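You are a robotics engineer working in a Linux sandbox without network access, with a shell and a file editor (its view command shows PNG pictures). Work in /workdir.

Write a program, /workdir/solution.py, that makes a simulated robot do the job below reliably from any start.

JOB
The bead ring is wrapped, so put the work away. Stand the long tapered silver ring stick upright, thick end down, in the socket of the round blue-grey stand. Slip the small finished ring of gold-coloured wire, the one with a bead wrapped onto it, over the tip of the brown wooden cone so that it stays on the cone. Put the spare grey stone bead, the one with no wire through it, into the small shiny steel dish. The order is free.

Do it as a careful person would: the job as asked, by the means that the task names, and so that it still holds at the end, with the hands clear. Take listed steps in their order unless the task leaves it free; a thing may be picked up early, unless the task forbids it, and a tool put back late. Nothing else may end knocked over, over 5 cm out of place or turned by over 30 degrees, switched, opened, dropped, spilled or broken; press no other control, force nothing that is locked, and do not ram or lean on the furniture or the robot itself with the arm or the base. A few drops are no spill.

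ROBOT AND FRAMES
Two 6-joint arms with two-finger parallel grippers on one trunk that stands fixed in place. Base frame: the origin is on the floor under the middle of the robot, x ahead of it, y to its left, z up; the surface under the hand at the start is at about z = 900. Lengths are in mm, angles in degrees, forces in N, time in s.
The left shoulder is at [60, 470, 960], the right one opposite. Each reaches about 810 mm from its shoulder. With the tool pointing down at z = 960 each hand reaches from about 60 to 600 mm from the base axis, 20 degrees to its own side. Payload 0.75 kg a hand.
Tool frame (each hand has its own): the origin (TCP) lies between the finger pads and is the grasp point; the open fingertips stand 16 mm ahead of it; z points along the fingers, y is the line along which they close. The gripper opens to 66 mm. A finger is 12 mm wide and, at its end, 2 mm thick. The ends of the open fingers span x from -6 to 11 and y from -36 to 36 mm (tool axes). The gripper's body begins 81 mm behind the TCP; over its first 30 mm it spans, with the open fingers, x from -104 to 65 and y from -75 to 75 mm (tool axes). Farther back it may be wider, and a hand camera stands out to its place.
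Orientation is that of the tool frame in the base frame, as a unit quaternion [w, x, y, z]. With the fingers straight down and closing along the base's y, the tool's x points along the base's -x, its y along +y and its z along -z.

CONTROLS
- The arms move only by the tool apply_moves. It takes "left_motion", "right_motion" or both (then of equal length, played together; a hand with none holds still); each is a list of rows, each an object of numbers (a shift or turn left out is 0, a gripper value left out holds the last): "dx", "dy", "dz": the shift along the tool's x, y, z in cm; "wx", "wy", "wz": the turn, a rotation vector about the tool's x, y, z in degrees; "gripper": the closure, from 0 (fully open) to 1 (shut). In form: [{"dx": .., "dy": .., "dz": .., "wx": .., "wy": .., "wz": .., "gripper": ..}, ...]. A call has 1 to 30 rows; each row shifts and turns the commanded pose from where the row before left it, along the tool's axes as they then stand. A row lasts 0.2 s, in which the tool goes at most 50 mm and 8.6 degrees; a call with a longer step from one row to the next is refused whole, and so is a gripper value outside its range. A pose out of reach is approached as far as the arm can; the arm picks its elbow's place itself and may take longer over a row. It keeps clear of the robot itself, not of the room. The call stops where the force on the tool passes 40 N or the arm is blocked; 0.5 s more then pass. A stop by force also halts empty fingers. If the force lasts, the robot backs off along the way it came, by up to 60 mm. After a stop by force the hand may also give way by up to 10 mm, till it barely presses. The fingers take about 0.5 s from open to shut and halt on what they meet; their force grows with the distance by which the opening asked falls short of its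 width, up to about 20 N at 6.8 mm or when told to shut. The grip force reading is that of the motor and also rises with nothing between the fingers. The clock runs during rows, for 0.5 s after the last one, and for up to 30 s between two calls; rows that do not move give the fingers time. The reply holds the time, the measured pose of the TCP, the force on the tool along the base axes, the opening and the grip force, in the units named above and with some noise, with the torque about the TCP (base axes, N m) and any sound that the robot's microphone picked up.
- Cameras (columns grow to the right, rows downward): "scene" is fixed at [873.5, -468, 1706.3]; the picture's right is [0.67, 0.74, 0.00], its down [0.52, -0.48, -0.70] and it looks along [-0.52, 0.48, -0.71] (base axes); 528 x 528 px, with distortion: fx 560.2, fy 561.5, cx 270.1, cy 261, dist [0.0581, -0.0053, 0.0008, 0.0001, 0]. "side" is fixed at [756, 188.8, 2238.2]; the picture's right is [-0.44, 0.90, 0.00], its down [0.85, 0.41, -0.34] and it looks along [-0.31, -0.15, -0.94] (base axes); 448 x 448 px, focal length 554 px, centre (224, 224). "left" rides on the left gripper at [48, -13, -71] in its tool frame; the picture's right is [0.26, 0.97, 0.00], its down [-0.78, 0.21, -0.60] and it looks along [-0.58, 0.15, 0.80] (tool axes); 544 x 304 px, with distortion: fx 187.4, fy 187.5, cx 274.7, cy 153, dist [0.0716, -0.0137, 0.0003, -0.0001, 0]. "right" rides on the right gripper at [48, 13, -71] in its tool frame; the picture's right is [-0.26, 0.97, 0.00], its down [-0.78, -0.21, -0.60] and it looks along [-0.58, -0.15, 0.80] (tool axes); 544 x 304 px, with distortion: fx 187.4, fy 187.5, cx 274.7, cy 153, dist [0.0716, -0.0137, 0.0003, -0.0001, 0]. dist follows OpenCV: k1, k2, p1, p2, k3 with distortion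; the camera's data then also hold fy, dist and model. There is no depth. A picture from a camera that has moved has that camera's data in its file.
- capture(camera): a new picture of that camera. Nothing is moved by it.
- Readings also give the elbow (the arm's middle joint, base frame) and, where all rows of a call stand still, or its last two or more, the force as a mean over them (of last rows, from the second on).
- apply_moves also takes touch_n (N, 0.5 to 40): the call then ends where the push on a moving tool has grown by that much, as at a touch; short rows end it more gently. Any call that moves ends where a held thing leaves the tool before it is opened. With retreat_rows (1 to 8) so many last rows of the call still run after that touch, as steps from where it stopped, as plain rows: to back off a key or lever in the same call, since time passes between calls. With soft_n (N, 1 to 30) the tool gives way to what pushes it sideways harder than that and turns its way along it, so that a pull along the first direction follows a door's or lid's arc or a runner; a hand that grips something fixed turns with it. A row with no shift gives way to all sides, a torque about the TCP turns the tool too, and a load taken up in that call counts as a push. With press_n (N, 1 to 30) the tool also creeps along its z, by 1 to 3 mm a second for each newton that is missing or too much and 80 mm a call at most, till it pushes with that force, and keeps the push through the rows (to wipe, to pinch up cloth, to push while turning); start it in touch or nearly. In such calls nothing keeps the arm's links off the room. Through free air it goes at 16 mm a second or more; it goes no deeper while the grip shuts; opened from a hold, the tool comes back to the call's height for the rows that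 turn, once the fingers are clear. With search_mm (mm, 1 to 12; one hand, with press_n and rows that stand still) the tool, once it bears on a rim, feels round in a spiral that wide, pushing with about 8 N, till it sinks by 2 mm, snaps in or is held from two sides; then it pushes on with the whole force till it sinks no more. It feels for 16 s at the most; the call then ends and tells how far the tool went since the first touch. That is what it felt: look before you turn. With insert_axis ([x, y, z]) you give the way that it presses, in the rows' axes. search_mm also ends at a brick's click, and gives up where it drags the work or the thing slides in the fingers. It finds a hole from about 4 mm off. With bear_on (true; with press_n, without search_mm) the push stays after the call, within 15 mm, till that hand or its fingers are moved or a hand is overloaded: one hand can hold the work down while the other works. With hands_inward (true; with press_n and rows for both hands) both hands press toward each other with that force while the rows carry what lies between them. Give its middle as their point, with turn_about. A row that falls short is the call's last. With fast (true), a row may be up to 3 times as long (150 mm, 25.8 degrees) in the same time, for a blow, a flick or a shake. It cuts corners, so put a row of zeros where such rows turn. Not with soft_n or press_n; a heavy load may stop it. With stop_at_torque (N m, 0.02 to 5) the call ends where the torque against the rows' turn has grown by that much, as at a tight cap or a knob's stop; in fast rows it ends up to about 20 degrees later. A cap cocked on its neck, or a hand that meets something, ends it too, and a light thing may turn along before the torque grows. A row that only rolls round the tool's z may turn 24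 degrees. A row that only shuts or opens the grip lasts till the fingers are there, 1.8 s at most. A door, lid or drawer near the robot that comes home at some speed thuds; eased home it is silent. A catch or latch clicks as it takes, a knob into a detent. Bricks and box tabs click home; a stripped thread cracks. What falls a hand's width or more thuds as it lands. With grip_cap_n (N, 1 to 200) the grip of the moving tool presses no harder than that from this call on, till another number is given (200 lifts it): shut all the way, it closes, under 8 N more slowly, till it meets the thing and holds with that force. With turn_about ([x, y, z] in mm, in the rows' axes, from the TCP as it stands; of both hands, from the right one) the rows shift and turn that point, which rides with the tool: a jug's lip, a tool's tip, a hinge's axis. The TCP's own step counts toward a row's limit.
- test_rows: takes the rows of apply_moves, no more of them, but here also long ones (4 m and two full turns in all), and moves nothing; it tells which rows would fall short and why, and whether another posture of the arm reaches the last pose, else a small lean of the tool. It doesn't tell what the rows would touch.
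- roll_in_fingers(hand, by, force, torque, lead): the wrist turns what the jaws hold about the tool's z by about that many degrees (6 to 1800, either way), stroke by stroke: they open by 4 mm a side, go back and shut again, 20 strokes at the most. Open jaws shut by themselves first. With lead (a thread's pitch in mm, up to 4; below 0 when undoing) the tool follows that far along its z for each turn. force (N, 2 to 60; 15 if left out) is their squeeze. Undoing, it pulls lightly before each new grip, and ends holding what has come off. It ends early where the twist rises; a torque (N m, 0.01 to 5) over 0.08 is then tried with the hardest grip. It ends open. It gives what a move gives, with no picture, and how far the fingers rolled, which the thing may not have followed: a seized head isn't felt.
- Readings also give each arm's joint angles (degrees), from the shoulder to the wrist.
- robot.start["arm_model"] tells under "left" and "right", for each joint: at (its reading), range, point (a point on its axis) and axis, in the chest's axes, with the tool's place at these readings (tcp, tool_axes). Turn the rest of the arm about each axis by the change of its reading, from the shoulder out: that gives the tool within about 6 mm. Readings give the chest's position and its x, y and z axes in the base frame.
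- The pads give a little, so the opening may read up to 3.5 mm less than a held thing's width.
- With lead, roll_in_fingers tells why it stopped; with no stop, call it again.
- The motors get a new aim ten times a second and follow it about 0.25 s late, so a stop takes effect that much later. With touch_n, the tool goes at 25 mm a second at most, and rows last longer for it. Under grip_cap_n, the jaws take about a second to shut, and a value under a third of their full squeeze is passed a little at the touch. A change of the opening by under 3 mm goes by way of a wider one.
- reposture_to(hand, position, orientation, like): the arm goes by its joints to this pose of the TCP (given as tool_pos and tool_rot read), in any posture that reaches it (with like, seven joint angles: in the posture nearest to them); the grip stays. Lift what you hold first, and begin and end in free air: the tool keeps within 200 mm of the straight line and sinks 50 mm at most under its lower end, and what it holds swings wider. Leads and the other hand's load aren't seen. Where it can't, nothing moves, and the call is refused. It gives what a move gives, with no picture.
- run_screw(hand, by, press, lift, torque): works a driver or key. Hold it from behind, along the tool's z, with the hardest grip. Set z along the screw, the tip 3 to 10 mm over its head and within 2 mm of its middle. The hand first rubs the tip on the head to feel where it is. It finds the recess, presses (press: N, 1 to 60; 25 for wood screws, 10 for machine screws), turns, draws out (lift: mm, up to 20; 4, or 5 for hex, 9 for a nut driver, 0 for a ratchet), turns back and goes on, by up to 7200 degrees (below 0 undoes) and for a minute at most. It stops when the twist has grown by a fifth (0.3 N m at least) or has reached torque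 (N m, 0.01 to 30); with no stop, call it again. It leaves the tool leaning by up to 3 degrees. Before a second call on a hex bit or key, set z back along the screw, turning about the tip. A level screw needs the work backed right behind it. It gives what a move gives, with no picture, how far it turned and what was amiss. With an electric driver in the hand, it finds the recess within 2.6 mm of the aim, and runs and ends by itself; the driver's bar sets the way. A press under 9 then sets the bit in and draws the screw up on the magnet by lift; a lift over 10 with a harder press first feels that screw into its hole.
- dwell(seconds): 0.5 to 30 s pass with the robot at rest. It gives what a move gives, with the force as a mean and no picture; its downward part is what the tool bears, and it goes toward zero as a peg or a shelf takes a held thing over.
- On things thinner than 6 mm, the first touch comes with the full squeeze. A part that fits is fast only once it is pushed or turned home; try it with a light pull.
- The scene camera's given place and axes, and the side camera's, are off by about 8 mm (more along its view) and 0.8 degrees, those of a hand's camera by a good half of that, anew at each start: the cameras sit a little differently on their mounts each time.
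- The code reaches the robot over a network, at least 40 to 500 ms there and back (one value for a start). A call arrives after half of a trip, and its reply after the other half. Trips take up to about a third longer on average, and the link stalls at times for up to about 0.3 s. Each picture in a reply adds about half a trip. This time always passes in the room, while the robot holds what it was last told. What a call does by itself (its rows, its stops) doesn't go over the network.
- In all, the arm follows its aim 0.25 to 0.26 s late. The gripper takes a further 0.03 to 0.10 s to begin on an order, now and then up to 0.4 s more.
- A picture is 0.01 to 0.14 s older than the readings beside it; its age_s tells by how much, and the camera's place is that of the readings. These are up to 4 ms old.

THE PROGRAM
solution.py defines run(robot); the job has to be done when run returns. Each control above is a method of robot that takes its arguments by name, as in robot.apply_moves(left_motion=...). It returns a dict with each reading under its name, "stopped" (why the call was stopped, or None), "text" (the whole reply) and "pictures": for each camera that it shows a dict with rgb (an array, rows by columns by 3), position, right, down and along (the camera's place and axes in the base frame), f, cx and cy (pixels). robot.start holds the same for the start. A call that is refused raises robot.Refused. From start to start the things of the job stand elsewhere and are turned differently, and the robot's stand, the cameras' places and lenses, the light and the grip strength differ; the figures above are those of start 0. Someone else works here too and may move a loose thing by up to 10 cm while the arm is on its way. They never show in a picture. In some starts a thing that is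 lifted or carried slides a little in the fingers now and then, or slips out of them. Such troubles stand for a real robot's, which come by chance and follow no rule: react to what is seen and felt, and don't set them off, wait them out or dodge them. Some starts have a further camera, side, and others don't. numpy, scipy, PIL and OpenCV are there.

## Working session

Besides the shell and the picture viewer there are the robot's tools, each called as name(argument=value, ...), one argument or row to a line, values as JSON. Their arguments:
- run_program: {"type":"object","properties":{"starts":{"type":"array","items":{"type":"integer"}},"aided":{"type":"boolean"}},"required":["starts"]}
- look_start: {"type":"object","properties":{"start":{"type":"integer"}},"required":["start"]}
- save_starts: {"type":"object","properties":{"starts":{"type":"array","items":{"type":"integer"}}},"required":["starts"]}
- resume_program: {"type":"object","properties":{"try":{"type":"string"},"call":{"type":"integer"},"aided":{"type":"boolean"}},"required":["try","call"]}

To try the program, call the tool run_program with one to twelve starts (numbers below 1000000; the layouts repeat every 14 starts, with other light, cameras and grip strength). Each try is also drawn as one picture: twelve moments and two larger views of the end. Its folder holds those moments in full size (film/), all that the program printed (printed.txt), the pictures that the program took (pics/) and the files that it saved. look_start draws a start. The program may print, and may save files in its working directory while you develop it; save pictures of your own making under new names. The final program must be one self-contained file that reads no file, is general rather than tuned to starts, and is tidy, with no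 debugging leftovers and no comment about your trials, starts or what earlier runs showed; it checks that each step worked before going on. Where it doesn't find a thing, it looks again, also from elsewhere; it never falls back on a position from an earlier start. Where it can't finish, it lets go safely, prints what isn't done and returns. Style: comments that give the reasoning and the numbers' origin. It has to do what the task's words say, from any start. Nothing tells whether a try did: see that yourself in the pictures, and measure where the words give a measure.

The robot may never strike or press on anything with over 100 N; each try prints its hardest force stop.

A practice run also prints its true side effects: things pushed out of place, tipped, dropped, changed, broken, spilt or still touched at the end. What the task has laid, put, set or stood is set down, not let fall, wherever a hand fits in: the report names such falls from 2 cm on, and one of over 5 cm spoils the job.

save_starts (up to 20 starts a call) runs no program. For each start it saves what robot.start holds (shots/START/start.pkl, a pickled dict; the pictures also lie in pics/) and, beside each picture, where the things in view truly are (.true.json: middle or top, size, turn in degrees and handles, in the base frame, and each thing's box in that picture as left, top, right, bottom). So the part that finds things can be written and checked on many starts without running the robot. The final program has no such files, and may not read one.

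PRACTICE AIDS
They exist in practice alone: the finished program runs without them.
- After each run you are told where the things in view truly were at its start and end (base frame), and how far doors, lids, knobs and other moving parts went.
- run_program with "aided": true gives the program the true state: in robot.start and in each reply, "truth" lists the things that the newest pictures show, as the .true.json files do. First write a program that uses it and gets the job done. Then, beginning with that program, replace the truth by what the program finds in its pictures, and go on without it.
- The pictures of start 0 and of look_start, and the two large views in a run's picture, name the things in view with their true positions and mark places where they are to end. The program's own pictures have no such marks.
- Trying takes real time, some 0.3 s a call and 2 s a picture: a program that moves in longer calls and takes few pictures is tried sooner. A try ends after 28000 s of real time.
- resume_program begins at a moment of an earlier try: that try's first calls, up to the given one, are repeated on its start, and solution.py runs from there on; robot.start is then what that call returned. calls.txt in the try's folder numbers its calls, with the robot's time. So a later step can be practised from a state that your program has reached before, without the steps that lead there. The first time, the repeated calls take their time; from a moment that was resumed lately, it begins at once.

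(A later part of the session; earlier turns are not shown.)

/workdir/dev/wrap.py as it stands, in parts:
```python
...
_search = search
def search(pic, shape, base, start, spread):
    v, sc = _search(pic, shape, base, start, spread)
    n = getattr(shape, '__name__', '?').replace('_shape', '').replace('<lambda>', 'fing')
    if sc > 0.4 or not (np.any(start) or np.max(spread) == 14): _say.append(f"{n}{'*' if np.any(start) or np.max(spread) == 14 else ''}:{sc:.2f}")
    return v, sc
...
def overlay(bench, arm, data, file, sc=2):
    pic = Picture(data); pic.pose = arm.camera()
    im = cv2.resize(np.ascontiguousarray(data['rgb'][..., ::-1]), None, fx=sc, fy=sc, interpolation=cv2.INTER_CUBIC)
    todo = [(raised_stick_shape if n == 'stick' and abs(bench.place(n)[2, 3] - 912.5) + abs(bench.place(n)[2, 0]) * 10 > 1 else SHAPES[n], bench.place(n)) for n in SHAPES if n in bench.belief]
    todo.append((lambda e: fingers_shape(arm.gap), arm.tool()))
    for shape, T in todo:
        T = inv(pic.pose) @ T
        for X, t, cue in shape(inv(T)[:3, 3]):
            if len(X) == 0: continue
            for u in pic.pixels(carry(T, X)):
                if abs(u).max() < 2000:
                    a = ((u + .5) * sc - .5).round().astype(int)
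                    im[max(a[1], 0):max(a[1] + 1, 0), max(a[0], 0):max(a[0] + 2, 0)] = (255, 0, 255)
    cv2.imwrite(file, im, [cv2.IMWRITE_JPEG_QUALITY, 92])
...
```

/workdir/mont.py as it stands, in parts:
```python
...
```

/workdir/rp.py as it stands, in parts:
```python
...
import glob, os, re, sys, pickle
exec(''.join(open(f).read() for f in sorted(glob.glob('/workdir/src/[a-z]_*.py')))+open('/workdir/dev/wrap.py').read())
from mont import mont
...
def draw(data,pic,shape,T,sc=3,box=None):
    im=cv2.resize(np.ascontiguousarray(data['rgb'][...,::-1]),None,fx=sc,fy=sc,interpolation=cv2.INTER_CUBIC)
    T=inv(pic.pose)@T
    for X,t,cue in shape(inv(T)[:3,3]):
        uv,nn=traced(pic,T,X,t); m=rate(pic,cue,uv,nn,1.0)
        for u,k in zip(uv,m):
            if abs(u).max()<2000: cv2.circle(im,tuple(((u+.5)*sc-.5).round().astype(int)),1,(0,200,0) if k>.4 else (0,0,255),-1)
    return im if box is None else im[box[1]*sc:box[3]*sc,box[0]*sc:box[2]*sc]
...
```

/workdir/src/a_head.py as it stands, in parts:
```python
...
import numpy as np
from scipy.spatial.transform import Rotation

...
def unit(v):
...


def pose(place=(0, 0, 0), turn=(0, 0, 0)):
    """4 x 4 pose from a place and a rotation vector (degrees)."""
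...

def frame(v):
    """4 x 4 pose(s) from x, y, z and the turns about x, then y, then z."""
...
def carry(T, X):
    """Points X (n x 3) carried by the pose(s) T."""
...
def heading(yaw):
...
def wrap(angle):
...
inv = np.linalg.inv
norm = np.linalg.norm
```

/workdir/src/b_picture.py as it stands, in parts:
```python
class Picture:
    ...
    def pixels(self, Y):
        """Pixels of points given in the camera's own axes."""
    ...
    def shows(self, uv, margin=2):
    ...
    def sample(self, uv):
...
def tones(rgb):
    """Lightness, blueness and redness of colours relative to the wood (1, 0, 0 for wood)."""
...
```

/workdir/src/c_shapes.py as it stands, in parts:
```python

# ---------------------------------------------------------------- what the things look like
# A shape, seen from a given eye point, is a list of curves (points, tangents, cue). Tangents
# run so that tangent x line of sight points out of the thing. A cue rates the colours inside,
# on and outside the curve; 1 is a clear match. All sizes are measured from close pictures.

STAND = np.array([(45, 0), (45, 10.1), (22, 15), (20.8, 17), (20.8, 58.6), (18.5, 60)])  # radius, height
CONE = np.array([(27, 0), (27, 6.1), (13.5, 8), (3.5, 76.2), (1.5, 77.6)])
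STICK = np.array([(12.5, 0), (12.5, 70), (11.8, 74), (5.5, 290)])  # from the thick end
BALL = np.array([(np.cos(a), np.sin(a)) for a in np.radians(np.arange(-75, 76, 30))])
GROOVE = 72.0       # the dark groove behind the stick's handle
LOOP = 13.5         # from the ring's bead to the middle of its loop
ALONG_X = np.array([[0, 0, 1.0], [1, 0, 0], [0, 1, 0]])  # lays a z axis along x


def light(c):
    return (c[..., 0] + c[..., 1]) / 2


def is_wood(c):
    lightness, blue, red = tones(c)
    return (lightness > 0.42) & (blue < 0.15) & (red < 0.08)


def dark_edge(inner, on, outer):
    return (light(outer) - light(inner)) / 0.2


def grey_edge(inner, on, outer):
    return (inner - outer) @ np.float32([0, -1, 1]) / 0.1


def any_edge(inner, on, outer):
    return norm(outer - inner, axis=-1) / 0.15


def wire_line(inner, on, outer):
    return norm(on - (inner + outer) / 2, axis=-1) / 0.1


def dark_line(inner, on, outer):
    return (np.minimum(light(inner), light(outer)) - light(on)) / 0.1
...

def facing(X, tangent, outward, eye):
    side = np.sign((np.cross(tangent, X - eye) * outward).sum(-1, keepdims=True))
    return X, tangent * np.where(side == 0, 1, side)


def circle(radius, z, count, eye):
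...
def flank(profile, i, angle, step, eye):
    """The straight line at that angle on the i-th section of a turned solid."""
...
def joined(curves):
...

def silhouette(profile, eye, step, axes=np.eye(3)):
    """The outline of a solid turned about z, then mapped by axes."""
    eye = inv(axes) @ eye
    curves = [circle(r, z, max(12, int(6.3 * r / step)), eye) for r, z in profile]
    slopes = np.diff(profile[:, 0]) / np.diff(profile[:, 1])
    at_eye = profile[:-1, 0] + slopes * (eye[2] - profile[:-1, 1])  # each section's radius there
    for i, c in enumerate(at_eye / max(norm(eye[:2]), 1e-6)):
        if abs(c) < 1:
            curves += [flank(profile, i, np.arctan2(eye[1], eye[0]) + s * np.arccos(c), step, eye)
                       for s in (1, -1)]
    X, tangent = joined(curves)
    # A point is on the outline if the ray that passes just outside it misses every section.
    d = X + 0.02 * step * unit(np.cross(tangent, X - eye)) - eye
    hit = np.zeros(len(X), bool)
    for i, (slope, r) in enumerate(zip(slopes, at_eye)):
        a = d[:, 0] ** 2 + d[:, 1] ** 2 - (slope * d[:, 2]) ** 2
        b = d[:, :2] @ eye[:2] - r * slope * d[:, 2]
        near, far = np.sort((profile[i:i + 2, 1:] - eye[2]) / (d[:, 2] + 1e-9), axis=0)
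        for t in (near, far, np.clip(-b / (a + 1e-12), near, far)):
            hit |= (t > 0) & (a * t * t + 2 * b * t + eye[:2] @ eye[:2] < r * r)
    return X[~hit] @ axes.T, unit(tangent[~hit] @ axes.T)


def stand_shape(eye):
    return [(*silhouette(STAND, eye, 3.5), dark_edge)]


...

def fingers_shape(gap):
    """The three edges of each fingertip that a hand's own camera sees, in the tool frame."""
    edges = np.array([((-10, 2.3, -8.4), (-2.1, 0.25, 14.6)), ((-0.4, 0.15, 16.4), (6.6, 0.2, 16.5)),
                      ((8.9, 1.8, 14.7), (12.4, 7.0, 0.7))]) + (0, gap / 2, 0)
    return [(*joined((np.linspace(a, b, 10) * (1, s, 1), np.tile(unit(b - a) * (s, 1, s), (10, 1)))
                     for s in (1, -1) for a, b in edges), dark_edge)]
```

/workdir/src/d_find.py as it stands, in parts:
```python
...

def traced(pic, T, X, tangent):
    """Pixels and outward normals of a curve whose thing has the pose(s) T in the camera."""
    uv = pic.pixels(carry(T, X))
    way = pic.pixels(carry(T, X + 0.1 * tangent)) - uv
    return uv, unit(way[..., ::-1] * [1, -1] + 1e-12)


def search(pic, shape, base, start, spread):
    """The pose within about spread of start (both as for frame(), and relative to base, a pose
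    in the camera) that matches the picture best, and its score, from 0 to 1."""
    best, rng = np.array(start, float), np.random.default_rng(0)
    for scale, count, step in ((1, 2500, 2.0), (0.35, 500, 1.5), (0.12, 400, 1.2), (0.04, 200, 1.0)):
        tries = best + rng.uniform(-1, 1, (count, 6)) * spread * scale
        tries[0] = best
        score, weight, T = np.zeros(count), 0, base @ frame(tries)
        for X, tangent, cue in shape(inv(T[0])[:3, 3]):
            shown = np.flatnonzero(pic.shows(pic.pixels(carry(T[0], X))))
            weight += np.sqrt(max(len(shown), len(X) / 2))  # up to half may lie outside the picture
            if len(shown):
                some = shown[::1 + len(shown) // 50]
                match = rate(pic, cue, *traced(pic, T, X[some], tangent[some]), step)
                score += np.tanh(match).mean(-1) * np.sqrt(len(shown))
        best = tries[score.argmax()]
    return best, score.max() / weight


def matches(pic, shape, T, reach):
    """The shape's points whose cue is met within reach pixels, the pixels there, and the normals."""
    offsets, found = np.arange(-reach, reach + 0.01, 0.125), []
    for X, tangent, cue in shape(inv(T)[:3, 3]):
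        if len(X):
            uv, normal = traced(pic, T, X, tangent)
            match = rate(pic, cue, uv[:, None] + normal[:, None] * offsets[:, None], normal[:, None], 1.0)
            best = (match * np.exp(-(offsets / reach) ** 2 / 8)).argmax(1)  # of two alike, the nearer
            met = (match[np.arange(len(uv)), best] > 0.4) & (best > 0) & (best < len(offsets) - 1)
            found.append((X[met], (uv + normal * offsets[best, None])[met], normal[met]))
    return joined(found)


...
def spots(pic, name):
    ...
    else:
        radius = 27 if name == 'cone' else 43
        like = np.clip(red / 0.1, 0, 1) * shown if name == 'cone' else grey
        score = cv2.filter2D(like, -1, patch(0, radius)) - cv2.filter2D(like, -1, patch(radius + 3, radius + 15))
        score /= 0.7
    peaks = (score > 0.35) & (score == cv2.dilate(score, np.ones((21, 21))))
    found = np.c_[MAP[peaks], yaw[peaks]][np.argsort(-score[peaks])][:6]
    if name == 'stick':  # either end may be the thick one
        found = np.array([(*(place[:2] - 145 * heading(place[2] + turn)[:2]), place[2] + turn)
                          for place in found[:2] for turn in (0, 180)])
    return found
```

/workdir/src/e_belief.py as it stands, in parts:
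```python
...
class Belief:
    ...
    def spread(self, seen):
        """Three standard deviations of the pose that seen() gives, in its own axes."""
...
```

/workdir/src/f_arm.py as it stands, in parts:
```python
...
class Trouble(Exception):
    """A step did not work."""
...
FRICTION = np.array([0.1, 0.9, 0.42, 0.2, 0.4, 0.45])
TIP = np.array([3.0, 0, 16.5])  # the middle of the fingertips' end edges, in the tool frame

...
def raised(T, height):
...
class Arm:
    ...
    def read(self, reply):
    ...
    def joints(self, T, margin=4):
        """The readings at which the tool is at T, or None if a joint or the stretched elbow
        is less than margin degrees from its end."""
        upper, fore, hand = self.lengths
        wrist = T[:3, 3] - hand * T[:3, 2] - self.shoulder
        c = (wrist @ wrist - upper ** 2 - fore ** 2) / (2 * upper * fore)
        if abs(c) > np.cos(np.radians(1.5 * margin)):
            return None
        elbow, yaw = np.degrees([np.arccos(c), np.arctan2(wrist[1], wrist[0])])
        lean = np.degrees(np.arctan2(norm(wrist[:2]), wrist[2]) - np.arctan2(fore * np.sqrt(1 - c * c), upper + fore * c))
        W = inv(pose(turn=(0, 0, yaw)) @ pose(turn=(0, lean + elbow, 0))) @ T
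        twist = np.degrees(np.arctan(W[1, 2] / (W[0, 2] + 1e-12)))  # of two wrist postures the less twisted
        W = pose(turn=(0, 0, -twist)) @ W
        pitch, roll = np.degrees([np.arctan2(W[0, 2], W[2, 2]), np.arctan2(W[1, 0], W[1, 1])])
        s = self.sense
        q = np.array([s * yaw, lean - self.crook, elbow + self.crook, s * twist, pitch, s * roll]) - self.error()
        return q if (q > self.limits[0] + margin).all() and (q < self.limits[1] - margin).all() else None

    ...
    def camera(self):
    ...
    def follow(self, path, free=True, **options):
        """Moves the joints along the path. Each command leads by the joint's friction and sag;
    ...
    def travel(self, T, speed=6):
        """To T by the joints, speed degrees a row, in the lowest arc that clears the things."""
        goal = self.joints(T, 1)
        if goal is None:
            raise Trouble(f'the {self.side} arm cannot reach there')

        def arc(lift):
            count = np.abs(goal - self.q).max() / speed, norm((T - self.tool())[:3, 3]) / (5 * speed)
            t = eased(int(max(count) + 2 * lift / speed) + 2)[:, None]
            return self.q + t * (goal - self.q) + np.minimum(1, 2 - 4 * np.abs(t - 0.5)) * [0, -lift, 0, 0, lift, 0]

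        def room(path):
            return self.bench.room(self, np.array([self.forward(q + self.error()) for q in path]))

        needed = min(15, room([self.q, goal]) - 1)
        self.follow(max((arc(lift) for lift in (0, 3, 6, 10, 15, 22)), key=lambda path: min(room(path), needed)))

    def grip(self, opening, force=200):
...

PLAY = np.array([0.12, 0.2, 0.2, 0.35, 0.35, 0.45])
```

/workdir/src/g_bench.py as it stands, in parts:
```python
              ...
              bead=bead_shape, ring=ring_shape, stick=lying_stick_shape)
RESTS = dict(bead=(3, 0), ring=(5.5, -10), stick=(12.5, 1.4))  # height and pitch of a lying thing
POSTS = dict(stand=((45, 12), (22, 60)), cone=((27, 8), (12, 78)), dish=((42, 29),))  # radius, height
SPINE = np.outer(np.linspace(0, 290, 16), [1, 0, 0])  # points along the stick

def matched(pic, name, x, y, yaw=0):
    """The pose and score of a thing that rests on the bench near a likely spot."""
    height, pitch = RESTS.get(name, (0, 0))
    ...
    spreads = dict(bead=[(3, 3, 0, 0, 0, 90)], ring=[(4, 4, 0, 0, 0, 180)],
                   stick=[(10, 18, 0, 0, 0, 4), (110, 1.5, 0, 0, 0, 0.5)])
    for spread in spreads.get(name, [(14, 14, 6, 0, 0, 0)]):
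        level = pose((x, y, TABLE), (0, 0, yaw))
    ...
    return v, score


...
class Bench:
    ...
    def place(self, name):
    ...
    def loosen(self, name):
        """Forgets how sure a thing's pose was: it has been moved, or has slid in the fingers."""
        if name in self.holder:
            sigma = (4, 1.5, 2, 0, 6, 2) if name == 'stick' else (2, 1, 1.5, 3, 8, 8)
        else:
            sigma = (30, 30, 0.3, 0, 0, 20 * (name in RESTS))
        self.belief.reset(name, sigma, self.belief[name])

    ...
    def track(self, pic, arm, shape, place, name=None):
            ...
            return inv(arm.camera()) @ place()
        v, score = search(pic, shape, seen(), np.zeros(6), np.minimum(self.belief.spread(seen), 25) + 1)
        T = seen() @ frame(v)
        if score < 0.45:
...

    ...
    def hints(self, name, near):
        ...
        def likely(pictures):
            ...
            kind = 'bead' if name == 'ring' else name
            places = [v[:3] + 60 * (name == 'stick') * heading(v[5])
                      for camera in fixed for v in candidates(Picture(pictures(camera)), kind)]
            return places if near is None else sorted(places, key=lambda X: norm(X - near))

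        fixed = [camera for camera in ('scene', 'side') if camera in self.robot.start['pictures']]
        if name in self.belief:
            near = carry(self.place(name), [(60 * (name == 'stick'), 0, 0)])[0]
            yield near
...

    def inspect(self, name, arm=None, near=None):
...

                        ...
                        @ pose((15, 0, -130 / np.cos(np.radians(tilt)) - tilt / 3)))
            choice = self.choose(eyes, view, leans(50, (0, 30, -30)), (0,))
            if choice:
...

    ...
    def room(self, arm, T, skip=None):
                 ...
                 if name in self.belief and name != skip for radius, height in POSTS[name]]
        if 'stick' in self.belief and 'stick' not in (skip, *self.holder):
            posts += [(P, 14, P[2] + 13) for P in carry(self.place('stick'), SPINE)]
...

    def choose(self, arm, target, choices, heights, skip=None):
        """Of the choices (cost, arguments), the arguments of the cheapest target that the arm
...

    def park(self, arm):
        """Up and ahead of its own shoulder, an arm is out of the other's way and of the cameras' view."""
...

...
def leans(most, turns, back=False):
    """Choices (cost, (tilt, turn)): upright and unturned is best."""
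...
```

View /workdir/pics/beads.png

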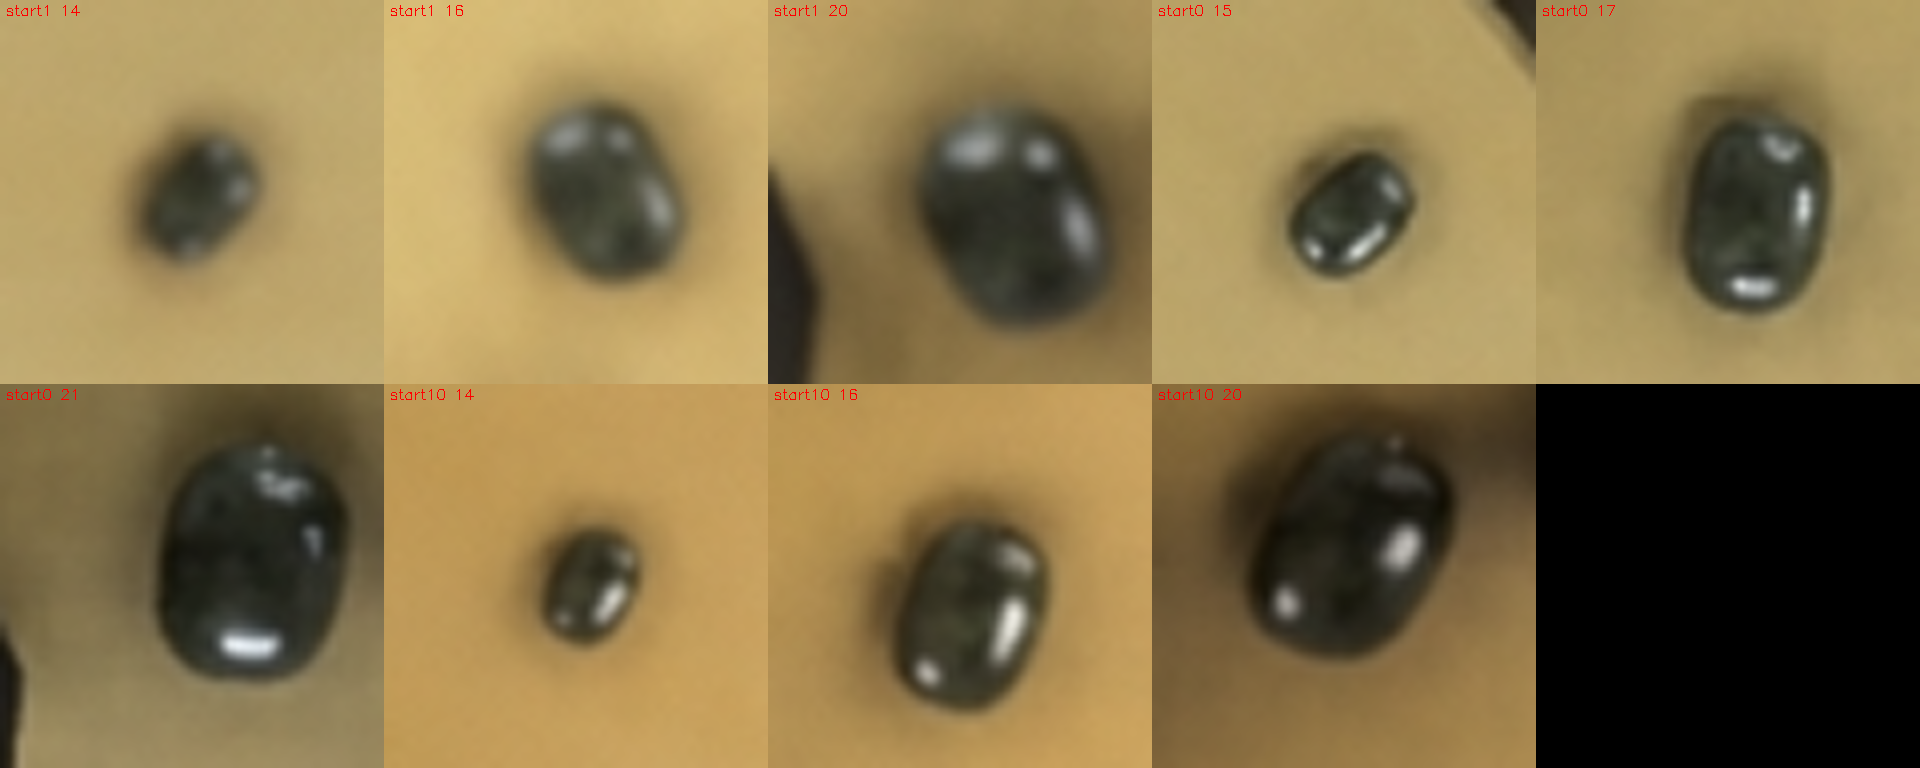

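View /workdir/pics/m.png

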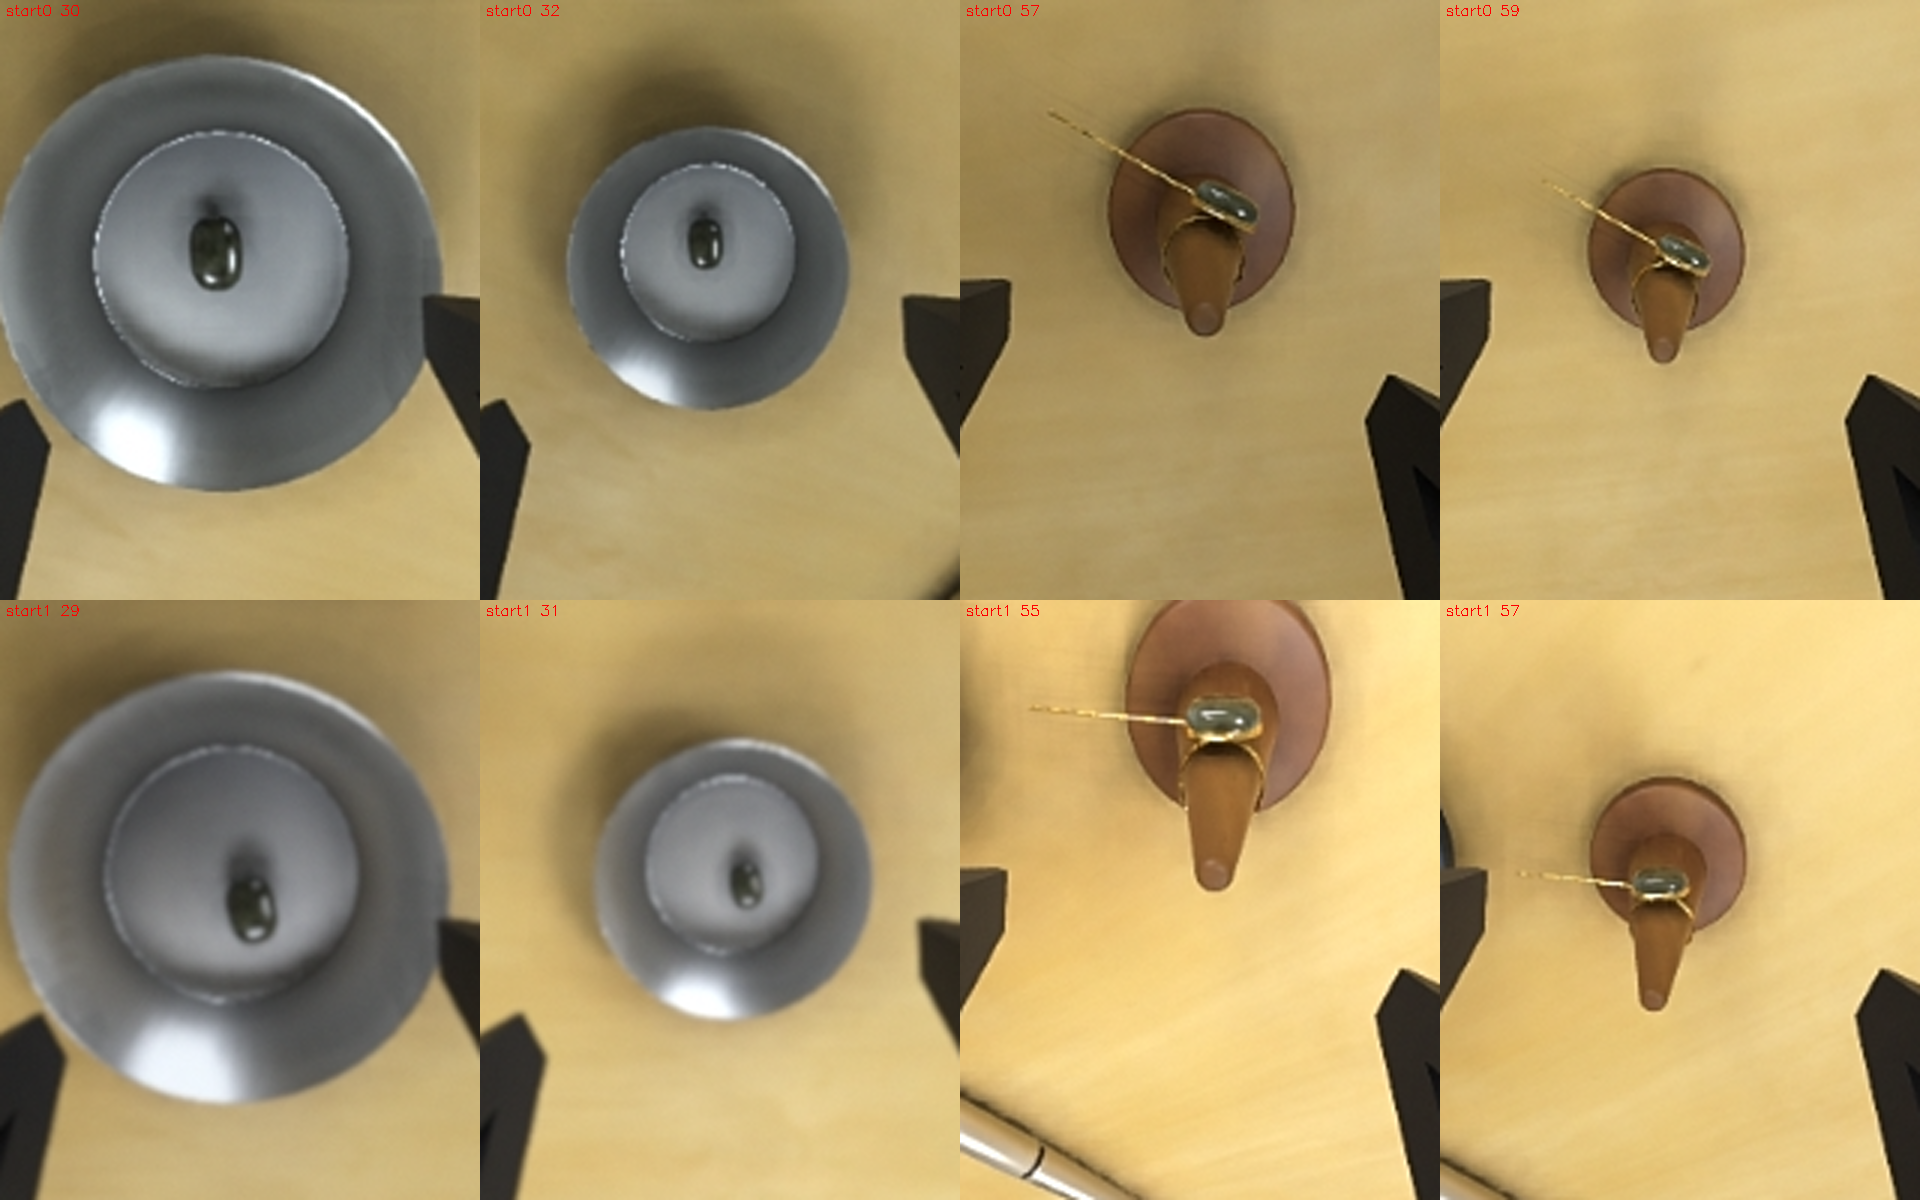

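```bash
cd /workdir && cp -r src src_v1 && python3 - <<'E'
import re
s=open('src/c_shapes.py').read()
head=s[:s.index('STAND =')]
a=s.index('def facing('); b=s.index('def stand_shape')
geo=s[a:b]
geo=geo.replace('''def silhouette(profile, eye, step, axes=np.eye(3)):
    """The outline of a solid turned about z, then mapped by axes."""
    eye = inv(axes) @ eye
''','''def silhouette(profile, eye, step=3.5):
    """The outline of a solid turned about z, with points about step mm apart."""
''').replace("return X[~hit] @ axes.T, unit(tangent[~hit] @ axes.T)","return X[~hit], tangent[~hit]")
new='''

# ---------------------------------------------------------------- what the things look like
# A shape, seen from a given eye point, is a list of curves (points, tangents, cue, half width
# in mm). Tangents run so that tangent x line of sight points out of the thing. A cue rates the
# colours inside, on and outside the curve; 1 is a clear match. Sizes are in mm, measured from
# close pictures; profiles list radius and height.

BALANCE = 110.0  # from the stick's thick end to its centre of mass, by its volume: its origin
STAND = np.array([(45, 0), (45, 10.1), (22, 15), (20.8, 17), (20.8, 58.6), (18.5, 60)])
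CONE = np.array([(27, 0), (27, 6.1), (13.5, 8), (3.5, 76.2), (1.5, 77.6)])
STICK = np.array([(11.3, 0), (12.5, 1.2), (12.5, 69), (11.8, 73), (5.6, 290)]) - (0, BALANCE)
GROOVE = 71 - BALANCE  # the dark groove, 3 mm wide, behind the stick's handle
LOOP = 13.5            # from the ring's stone to the middle of its loop


def light(c):
    return (c[..., 0] + c[..., 1]) / 2


def yellow(c):
    """0.5 for the wood and 0 for any grey, so that highlights don't show."""
    return c[..., 0] - c[..., 2] / 2


def is_wood(c):
    lightness, blue, red = tones(c)
    return (lightness > 0.42) & (blue < 0.15) & (red < 0.08)


def dark_edge(inner, on, outer):
    return (light(outer) - light(inner)) / 0.2


def grey_edge(inner, on, outer):
    """Bare wood counts against it; a black finger that hides it counts as nothing."""
    return (0.9 * yellow(outer) - yellow(inner)) / 0.08


def any_edge(inner, on, outer):
    return norm(outer - inner, axis=-1) / 0.15


def wire_line(inner, on, outer):
    return norm(on - (inner + outer) / 2, axis=-1) / 0.1


def dark_line(inner, on, outer):
    return (np.minimum(light(inner), light(outer)) - light(on)) / 0.1


'''+geo+'''def stone(radii, eye):
    """The outline of a bead, which is a superellipsoid of power 2.7. It is small enough to take
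    the rays as parallel: each point is the farthest one in a direction square to them."""
    sight, dual = unit(-eye), 2.7 / 1.7
    side = unit(np.cross(sight, (0.3, 0.5, 0.8)))
    a = np.linspace(0, 2 * np.pi, 40, endpoint=False)[:, None]
    out = np.cos(a) * side + np.sin(a) * np.cross(sight, side)
    share = np.abs(out * radii) / norm(out * radii, dual, axis=1, keepdims=True)
    return np.sign(out) * radii * share ** (dual - 1), np.cross(sight, out)


def stand_shape(eye):
    return [(*silhouette(STAND, eye), dark_edge, 0)]


def cone_shape(eye):
    return [(*silhouette(CONE, eye), dark_edge, 0)]


def dish_shape(eye):
    """The outer wall mirrors the wood and the inside the room, so only the rim stands out."""
    return [(*circle(42, 29, 72, eye), grey_edge, 0)]


def bead_shape(eye, cue=grey_edge):
    return [(*stone((7.5, 5.5, 3), eye), cue, 0)]


def ring_shape(eye):
    """The origin is in the ring's stone, which stands on edge; the loop lies towards -x."""
    loop = np.array([-LOOP, 0, 0])
    X, tangent = circle(9.9, 0, 40, eye - loop)
    free = X[:, 0] < 7
    B, along = stone((3, 7.5, 5.5), eye)
    outer = np.cross(along, unit(B - eye))[:, 0] > -0.3
    return [(X[free] + loop, tangent[free], wire_line, 0.7), (B[outer], along[outer], grey_edge, 0)]


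def near_arc(radius, z, eye):
    """The third of a circle round the stick that faces the eye."""
    X, tangent = circle(radius, z, 36, eye)
    front = unit(X[:, :2]) @ unit(eye[:2]) > 0.5
    return facing(X[front], tangent[front], np.array([0, 0, -1]), eye)


def along_x(curves):
    """Turns a solid's z axis into the x axis, along which the stick runs."""
    return [(np.roll(X, 1, 1), np.roll(tangent, 1, 1), *rest) for X, tangent, *rest in curves]


def lying_stick_shape(eye):
    """The stick's sides mirror the wood, so what shows is the grey band between the two lines
    where it mirrors the horizon, half way from the eye's direction. The band's square end and
    the groove tell the thick end."""
    eye = np.roll(eye, -1)
    angle, across = np.arctan2(eye[1], eye[0]), np.cross(unit(eye * [1, 1, 0]), [0, 0, 1])
    band = joined(facing(*flank(STICK, i, (angle + horizon) / 2, step, eye), across * side, eye)
                  for i, step in ((1, 5), (3, 9)) for horizon, side in ((0, 1), (np.pi, -1)))
    end = [part[np.abs(near_arc(1, 0, eye)[0] @ across) < 0.6] for part in near_arc(12.5, -BALANCE, eye)]
    return along_x([(*band, grey_edge, 1.5), (*end, grey_edge, 1.5), (*near_arc(11.5, GROOVE, eye), dark_line, 1.5)])


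def raised_stick_shape(eye):
    eye = np.roll(eye, -1)
    return along_x([(*silhouette(STICK, eye), any_edge, 0), (*near_arc(11.5, GROOVE, eye), dark_line, 1.5)])


'''+s[s.index('def fingers_shape'):].replace("for a, b in edges), dark_edge)]","for a, b in edges), dark_edge, 0)]")
open('src/c_shapes.py','w').write(new)

s=open('src/d_find.py').read()
a=s.index('def traced'); b=s.index('def search')
s=s[:a]+'''def traced(pic, T, X, tangent):
    """Pixels, outward normals and pixels per mm of a curve whose thing has the pose(s) T in the camera."""
    Y = carry(T, X)
    uv = pic.pixels(Y)
    way = pic.pixels(carry(T, X + 0.1 * tangent)) - uv
    return uv, unit(way[..., ::-1] * [1, -1] + 1e-12), pic.f[0] / np.maximum(Y[..., 2:], 20)


def rate(pic, cue, uv, normal, step):
    """How well the colours step pixels to either side match the cue; 0 where that can't be told."""
    seen = pic.shows(uv)
    if cue in (dark_edge, wire_line):  # common inside things too, so they need bare wood around them
        seen &= is_wood(pic.sample(uv + (step + 1.5) * normal))
    return cue(*(pic.sample(uv + k * step * normal) for k in (-1, 0, 1))) * seen


'''+s[b:]
s=s.replace('''        for X, tangent, cue in shape(inv(T[0])[:3, 3]):''','''        for X, tangent, cue, width in shape(inv(T[0])[:3, 3]):''')
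s=s.replace('''                match = rate(pic, cue, *traced(pic, T, X[some], tangent[some]), step)
''','''                uv, normal, scale = traced(pic, T, X[some], tangent[some])
                match = rate(pic, cue, uv, normal, step + width * scale)
''').replace("for scale, count, step in","for share, count, step in").replace("* spread * scale","* spread * share")
a=s.index('    for X, tangent, cue in shape(inv(T)[:3, 3]):'); b=s.index('            met =')
s=s[:a]+'''    for X, tangent, cue, width in shape(inv(T)[:3, 3]):
        if len(X):
            uv, normal, scale = traced(pic, T, X, tangent)
            match = rate(pic, cue, uv[:, None] + normal[:, None] * offsets[:, None], normal[:, None],
                         1 + width * scale[:, None])
            best = (match * np.exp(-(offsets / reach) ** 2 / 8)).argmax(1)  # of two alike, the nearer
            if cue is any_edge:  # a streak of light inside may be the stronger edge: take the outermost
                peaks = (match > 0.5) & (match == maximum_filter1d(match, 9))
                best = (peaks * np.arange(len(offsets)))[:, :-1].argmax(1)
'''+s[b:]
open('src/d_find.py','w').write(s)
s=open('src/a_head.py').read().replace("from scipy.spatial","from scipy.ndimage import maximum_filter1d\nfrom scipy.spatial"); open('src/a_head.py','w').write(s)
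for f in ('dev/wrap.py','rp.py'):
    s=open(f).read().replace("for X, t, cue in shape","for X, t, cue, w in shape").replace("for X,t,cue in shape","for X,t,cue,w in shape").replace("uv,nn=traced(pic,T,X,t); m=rate(pic,cue,uv,nn,1.0)","uv,nn,k=traced(pic,T,X,t); m=rate(pic,cue,uv,nn,1.0+w*k)")
    open(f,'w').write(s)
E
cat t6.py | head -40; cat lib.py | head -40
```

```text
from rp import *
ims=[]
for d,i in (('008_start4',10),('008_start4',12),('008_start1',10),('008_start4',29)):
    b,log=replay(d,i,skip=True); data=log[i][2]['pictures']['right']; pic=Picture(data); pic.pose=b.arms[1].camera()
    y=true_of(log[0][2])['ring stick']['centre'][1]
    print(spots(pic,'stick'))
    v,sc=matched(pic,'stick',(500,y,0)); print(v,sc)
    ims.append(draw(data,pic,lying_stick_shape,frame(v),4,(150,0,380,180)))
mont(ims,'pics/m.png',2)
import pickle, json, numpy as np, cv2
def load(s): return pickle.load(open(f'shots/{s}/start.pkl','rb'))
def truth(s,c='scene'): return {t['name']:t for t in json.load(open(f'shots/{s}/pics/000_{c}.true.json'))['things']}
```

```bash
cd /workdir && python3 - <<'E'
s=open('src/d_find.py').read()
s=s.replace("(*(place[:2] - 145 * heading(place[2] + turn)[:2]), place[2] + turn)","(*(place[:2] - (145 - BALANCE) * heading(place[2] + turn)[:2]), place[2] + turn)")
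open('src/d_find.py','w').write(s.rstrip('\n')+'\n')

s=open('src/f_arm.py').read()
s=s.replace('''

PLAY = np.array([0.12, 0.2, 0.2, 0.35, 0.35, 0.45])
''','')
s=s.replace('''TIP = np.array(''','''# How much of a reading's error changes from posture to posture (degrees), as pictures show it.
PLAY = np.array([0.12, 0.2, 0.2, 0.35, 0.35, 0.45])
TIP = np.array(''')
s=s.replace('''        """The readings at which the tool is at T, or None if a joint or the stretched elbow
        is less than margin degrees from its end."""''','''        """The readings at which the tool is at T, or None if a joint is less than margin degrees
        from its end. The elbow keeps farther from straight, where the force reading runs wild."""''').replace("np.radians(1.5 * margin)","np.radians(2.5 * margin)")
s=s.replace('''        self.follow(max((arc(lift) for lift in (0, 3, 6, 10, 15, 22)), key=lambda path: min(room(path), needed)))
''','''        path = max((arc(lift) for lift in (0, 3, 6, 10, 15, 22)), key=lambda path: min(room(path), needed))
        if room(path) < min(0, needed - 5):
            raise Trouble(f'the {self.side} arm has no clear way')
        self.follow(path)
''')
open('src/f_arm.py','w').write(s.rstrip('\n')+'\n')

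s=open('src/g_bench.py').read()
s=s.replace("stick=(12.5, 1.4))","stick=(11.3, 1.8))")
s=s.replace("SPINE = np.outer(np.linspace(0, 290, 16), [1, 0, 0])  # points along the stick","SPINE = np.outer(np.linspace(0, 290, 16) - BALANCE, [1, 0, 0])  # points along the stick, thick end first\n# How far a thing may sit off in the fingers (standard deviations, as for frame()).\nSLACK = dict(bead=(2, 1, 1.5, 3, 8, 8), ring=(2, 1, 1.5, 3, 8, 8), stick=(4, 1.5, 2, 0, 3, 1))")
s=s.replace("stick=[(10, 18, 0, 0, 0, 4), (110, 1.5, 0, 0, 0, 0.5)])","stick=[(10, 18, 0, 0, 0, 4), (110, 1.5, 0, 0, 0, 0.5), (5, 4, 0, 0, 0, 2)])")
s=s.replace('''        if name in self.holder:
            sigma = (4, 1.5, 2, 0, 6, 2) if name == 'stick' else (2, 1, 1.5, 3, 8, 8)
        else:
            sigma = (30, 30, 0.3, 0, 0, 20 * (name in RESTS))
''','''        sigma = SLACK[name] if name in self.holder else (30, 30, 0.3, 0, 0, 20 * (name in RESTS))
''')
s=s.replace('''        v, score = search(pic, shape, seen(), np.zeros(6), np.minimum(self.belief.spread(seen), 25) + 1)
''','''        slide = 2 * np.array(SLACK[name]) if name in self.holder else 1
        v, score = search(pic, shape, seen(), np.zeros(6), np.minimum(self.belief.spread(seen), 25) + slide)
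''')
s=s.replace("places = [v[:3] + 60 * (name == 'stick') * heading(v[5])\n                      for camera","places = [carry(frame(v), focus)[0]\n                      for camera")
s=s.replace("        fixed = [camera for","        focus = [(-70 * (name == 'stick'), 0, 0)]  # of the stick, the handle tells the most\n        fixed = [camera for")
s=s.replace("carry(self.place(name), [(60 * (name == 'stick'), 0, 0)])[0]","carry(self.place(name), focus)[0]")
s=s.replace("if 'stick' in self.belief and 'stick' not in (skip, *self.holder):","if 'stick' in self.belief and skip != 'stick' and self.holder.get('stick') is not arm:")
a=s.index('    def choose('); b=s.index('    def park(')
s=s[:a]+'''    def choose(self, arm, target, choices, heights=(0,), skip=None):
        """Of the choices (cost, arguments), the arguments of the cheapest target (a pose or several)
        that the arm reaches at all these heights; each mm short of 15 mm of room costs 2.
        None if none will do."""
        best, lowest = None, np.inf
        for cost, arguments in sorted(choices):
            if cost >= lowest:
                break
            T = np.reshape([raised(target(*arguments), height) for height in heights], (-1, 4, 4))
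            if all(arm.joints(one, 11) is not None for one in T[::-1]):
                room = self.room(arm, T, skip)
                cost += 2 * max(15 - room, 0)
                if room > 0 and cost < lowest:
                    best, lowest = arguments, cost
        return best

'''+s[b:]
s=s.replace("leans(50, (0, 30, -30)), (0,))","leans(50, (0, 30, -30)))")
open('src/g_bench.py','w').write(s)
s=open('dev/wrap.py').read().replace("abs(bench.place(n)[2, 3] - 912.5) + abs(bench.place(n)[2, 0]) * 10 > 1","abs(bench.place(n)[2, 3] - 911.3) > 2")
open('dev/wrap.py','w').write(s)
E
(timeout 280 python3 rp.py 009_start1 131 | cut -c1-200 | head -70) > /tmp/a.txt & (timeout 280 python3 rp.py 009_start10 | cut -c1-200 | head -30; timeout 280 python3 rp.py 009_start0 | cut -c1-200 | head -40) > /tmp/b.txt; wait; cat /tmp/a.txt /tmp/b.txt
```

```text
  LOOK 3 l ('cone',) ok 1.5s fing:0.89 [m2 d3.8 n56 r0.32] stand*:0.49 cone*:0.66 [m1 d1.4 n69 r0.30]
  LOOK 5 l ('stand',) ok 1.5s stand*:0.92 [m0 d0.2 n89 r0.18] cone:0.87 [m0 d3.3 n77 r0.18] dish*:0.76 stand*:0.91
  LOOK 8 r ('stand',) ok 1.1s fing:0.97 [m3 d5.3 n60 r0.45] stand:0.70 [m1 d8.4 n80 r0.30] cone:0.83 [m1 d4.7 n85 r0.28] dish*:0.86 stand*:0.71
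  LOOK 10 r ('stick',) ok 2.6s lying_stick*:0.62 lying_stick*:0.62 lying_stick*:0.62 lying_stick*:0.55 lying_stick*:0.55 [m0 d1.3 n76 r0.69]
  LOOK 12 r ('dish',) ok 0.8s dish*:0.78 [m0 d0.6 n72 r0.24]
  LOOK 14 r ('bead',) ok 0.7s dish:0.77 [m1 d1.9 n67 r0.43] bead*:0.89 ring*:0.40 [m0 d0.1 n40 r0.25]
  LOOK 16 r ('bead',) ok 0.8s dish:0.00 bead:0.90 [m3 d2.3 n40 r0.29]
  LOOK 20 r ('bead',) ok 0.8s dish:0.01 bead:0.80 [m1 d1.3 n40 r0.32]
HOLD bead [[ 286.58 -402.75  899.9 ]]
  LOOK 24 r ('dish',) ok 0.2s dish:0.62 [m0 d0.4 n55 r0.25]
  LOOK 29 r ('dish',) ok 0.3s dish:0.75 [m0 d0.5 n70 r0.27]
  LOOK 31 r ('dish',) ok 0.2s dish:0.79 [m0 d0.7 n72 r0.30]
  LOOK 34 l ('ring',) ok 1.9s stand:0.30 cone:0.85 [m0 d0.8 n71 r0.24] ring*:0.85 [m0 d0.2 n53 r0.57]
  LOOK 37 l ('ring',) ok 0.3s ring:0.78 [m1 d2.0 n46 r0.66]
  LOOK 41 l ('ring',) ok 0.3s ring:0.63 [m1 d0.9 n38 r0.60]
HOLD ring [[368.53  70.96 901.64]]
  LOOK 44 l ('ring',) ok 0.5s ring:0.75 [m10 d3.3 n43 r0.34]
  LOOK 47 l ('cone',) ok 0.8s stand:0.84 [m0 d1.1 n60 r0.30] cone:0.65 [m0 d0.7 n41 r0.29]
  LOOK 49 l ('cone',) ok 0.8s stand:0.85 [m0 d0.2 n61 r0.25] cone:0.70 [m0 d0.3 n49 r0.22]
  LOOK 51 l () ok 0.8s stand:0.49 [m0 d0.4 n33 r0.32] cone:0.71 [m2 d0.5 n70 r0.30]
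  LOOK 55 l ('cone',) ok 0.5s stand:0.86 [m0 d0.4 n62 r0.27] cone:0.79 [m0 d0.2 n55 r0.28]
  LOOK 57 l ('cone',) ok 1.0s stand:0.44 stand*:0.43 cone:0.81 [m0 d0.2 n71 r0.35]
  LOOK 60 r ('stick',) ok 0.3s lying_stick:0.78 [m4 d6.3 n62 r0.73]
  LOOK 62 r ('stick',) ok 0.3s lying_stick:0.81 [m3 d4.2 n67 r0.65]
  LOOK 67 r ('stick',) ok 0.4s lying_stick:0.78 [m1 d1.1 n60 r0.49]
HOLD stick [[ 535.25 -208.87  899.2 ]]
  LOOK 74 r ('stick',) ok 0.6s dish:0.57 [m2 d2.7 n30 r0.42] lying_stick:0.58 [m1 d6.6 n69 r0.78]
  LOOK 76 r ('stick',) ok 0.4s lying_stick:0.71 [m2 d3.3 n54 r0.58]
  LOOK 80 r ('stick',) ok 0.2s lying_stick:0.72 [m5 d3.0 n62 r0.57]
HOLD stick [[ 528.16 -201.96  905.54]]
  LOOK 83 r ('stick',) ok 0.4s raised_stick:0.60 [m13 d3.4 n81 r0.83]
  LOOK 87 l ('stand', 'stick') ok 0.8s stand:0.94 [m0 d1.0 n96 r0.20] raised_stick:0.82 [NO d0.0 n47 r0.87] [m18 d11.7 n103 r0.56]
  LOOK 89 l ('stand', 'stick') ok 1.1s stand:0.93 [m0 d1.5 n100 r0.22] cone:0.89 [m1 d0.8 n85 r0.39] raised_stick:0.84 [m3 d3.0 n101 r0.54]
  LOOK 96 l ('stand', 'stick') ok 0.6s stand:0.86 [m0 d0.4 n89 r0.22] raised_stick:0.84 [m0 d0.8 n115 r0.43]
  LOOK 98 l ('stand', 'stick') ok 0.6s stand:0.84 [m0 d0.1 n87 r0.24] raised_stick:0.86 [m1 d0.7 n121 r0.50]
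  LOOK 106 l ('stand', 'stick') ok 1.1s stand:0.84 [m0 d0.4 n94 r0.20] cone:0.82 [m0 d0.7 n74 r0.25] raised_stick:0.84 [m1 d0.4 n120 r0.50]
  LOOK 113 l ('stand', 'stick') ok 0.7s stand:0.85 [m0 d0.5 n80 r0.21] raised_stick:0.85 [m0 d0.7 n118 r0.43]
  LOOK 117 l ('stand', 'stick') ok 0.9s stand:0.86 [m0 d0.4 n92 r0.20] cone:0.84 [m0 d0.4 n80 r0.32] raised_stick:0.83 [m0 d0.3 n120 r0.42]
  LOOK 119 l ('stand', 'stick') ok 1.4s stand:0.83 [m0 d0.0 n89 r0.24] cone:0.89 [m0 d0.2 n84 r0.32] raised_stick:0.87 [m5 d0.3 n129 r0.51]
  LOOK 127 l ('stand', 'stick') ok 0.7s stand:0.86 [m0 d0.2 n85 r0.27] raised_stick:0.82 [m2 d0.9 n117 r0.47]
  LOOK 129 l ('stand', 'stick') ok 0.8s stand:0.82 [m0 d0.1 n82 r0.20] raised_stick:0.87 [m1 d0.4 n123 r0.46]
  LOOK 3 l ('cone',) ok 1.6s fing:0.97 [m3 d6.0 n60 r0.23] stand*:0.68 [m2 d4.4 n42 r0.24] cone*:0.77 [m0 d1.0 n65 r0.26] dish*:0.83 stand*:0.80
  LOOK 5 l ('stand',) ok 1.0s stand:0.88 [m0 d0.3 n86 r0.19] cone:0.47 [m0 d0.3 n42 r0.27] dish*:0.94 stand*:0.89
  LOOK 8 r ('stand',) ok 1.1s fing:0.99 [m2 d4.6 n60 r0.35] stand:0.82 [m1 d5.2 n94 r0.26] cone:0.89 [m0 d2.4 n86 r0.24] dish*:0.71 stand*:0.83
  LOOK 10 r ('stick',) ok 2.5s cone:0.62 [m1 d1.7 n60 r0.27] lying_stick*:0.40 lying_stick*:0.55 lying_stick*:0.58 lying_stick*:0.56 lying_stick*:0.61 [m0 d0.8 n46 r0.81]
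  LOOK 12 r ('dish',) ok 0.6s dish*:0.90 [m1 d1.2 n72 r0.33]
  LOOK 14 r ('bead',) ok 1.0s stand:0.48 [m0 d1.8 n57 r0.24] cone:0.92 [m1 d0.9 n85 r0.26] bead*:0.93 ring*:0.46 [m0 d0.1 n40 r0.27]
  LOOK 16 r ('bead',) ok 1.1s stand:0.07 cone:0.46 [m1 d1.9 n30 r0.30] bead:0.89 [m1 d1.0 n40 r0.24]
  LOOK 20 r ('bead',) ok 1.3s stand:0.00 cone:0.48 [m1 d1.5 n24 r0.46] bead:0.73 [m2 d0.7 n40 r0.36]
HOLD bead [[365.24 -76.62 900.6 ]]
  LOOK 2 l ('cone',) ok 1.8s fing:0.99 [m1 d3.2 n60 r0.30] stand*:0.83 [m0 d3.9 n65 r0.25] cone*:0.83 [m0 d0.8 n62 r0.27] dish*:0.67 stand*:0.71
  LOOK 4 l ('stand',) ok 1.2s stand:0.87 [m0 d3.6 n87 r0.19] cone:0.89 [m0 d0.4 n75 r0.22] dish*:0.99 stand*:0.87
  LOOK 7 r ('stand',) ok 1.4s fing:0.90 [m2 d4.9 n60 r0.33] stand:0.83 [m1 d4.2 n100 r0.21] cone:0.84 [m1 d4.7 n79 r0.26] dish*:0.68 stand*:0.83
  LOOK 10 l ('stick',) ok 2.1s dish*:0.46 lying_stick*:0.66 lying_stick*:0.66 lying_stick*:0.66 lying_stick*:0.54 lying_stick*:0.56 [m4 d9.3 n82 r0.50]
  LOOK 13 r ('dish',) ok 0.7s dish*:0.87 stand*:0.42 [m0 d0.7 n72 r0.30]
  LOOK 15 r ('bead',) ok 1.0s stand:0.91 [m0 d2.3 n109 r0.31] dish:0.27 dish*:0.77 stand*:0.70 bead*:0.94 ring*:0.44 [m0 d0.0 n40 r0.18]
  LOOK 17 r ('bead',) ok 0.4s dish:0.54 [m0 d0.5 n39 r0.38] bead:0.93 [m0 d0.4 n40 r0.19]
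  LOOK 21 r ('bead',) ok 0.8s dish:0.00 bead:0.87 [m0 d0.3 n40 r0.26]
HOLD bead [[ 254.67 -120.5   900.11]]
  LOOK 25 r ('dish',) ok 0.2s dish:0.63 [m0 d0.4 n54 r0.31]
  LOOK 30 r ('dish',) ok 0.2s dish:0.81 [m0 d0.4 n68 r0.42]
  LOOK 32 r ('dish',) ok 0.3s dish:0.86 [m0 d0.3 n72 r0.31]
  LOOK 35 l ('ring',) ok 1.3s stand:0.40 cone:0.90 [m0 d1.9 n76 r0.21] ring*:0.85 [m0 d0.5 n53 r0.55]
  LOOK 38 l ('ring',) ok 0.8s stand:0.85 [m1 d3.4 n47 r0.34] ring:0.87 [m0 d0.4 n51 r0.62]
  LOOK 42 l ('ring',) ok 0.3s ring:0.80 [m0 d0.3 n50 r0.50]
HOLD ring [[314.03 298.69 898.76]]
  LOOK 45 l ('ring',) ok 0.7s stand:0.79 [m0 d0.8 n42 r0.26] ring:0.74 [m1 d0.8 n44 r0.46]
  LOOK 48 l ('cone',) ok 0.6s stand:0.76 [m0 d0.9 n44 r0.33] cone:0.60 [m0 d0.4 n46 r0.29]
  LOOK 51 l ('cone',) ok 0.5s stand:0.70 [m0 d0.2 n40 r0.34] cone:0.66 [m0 d0.2 n51 r0.29]
  LOOK 53 l () ok 0.3s cone:0.67 [m0 d0.6 n52 r0.31]
  LOOK 57 l ('cone',) ok 0.8s stand:0.72 [m0 d0.9 n41 r0.20] cone:0.77 [m1 d0.6 n59 r0.22]
  LOOK 59 l ('cone',) ok 0.7s stand:0.83 [m0 d0.4 n53 r0.23] cone:0.81 [m0 d0.0 n61 r0.21]
  LOOK 61 l ('stick',) ok 0.5s dish:0.55 [m1 d3.6 n35 r0.19] lying_stick:0.81 [m16 d8.0 n77 r0.54]
  LOOK 63 l ('stick',) ok 0.3s lying_stick:0.76 [m0 d1.2 n66 r0.69]
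```

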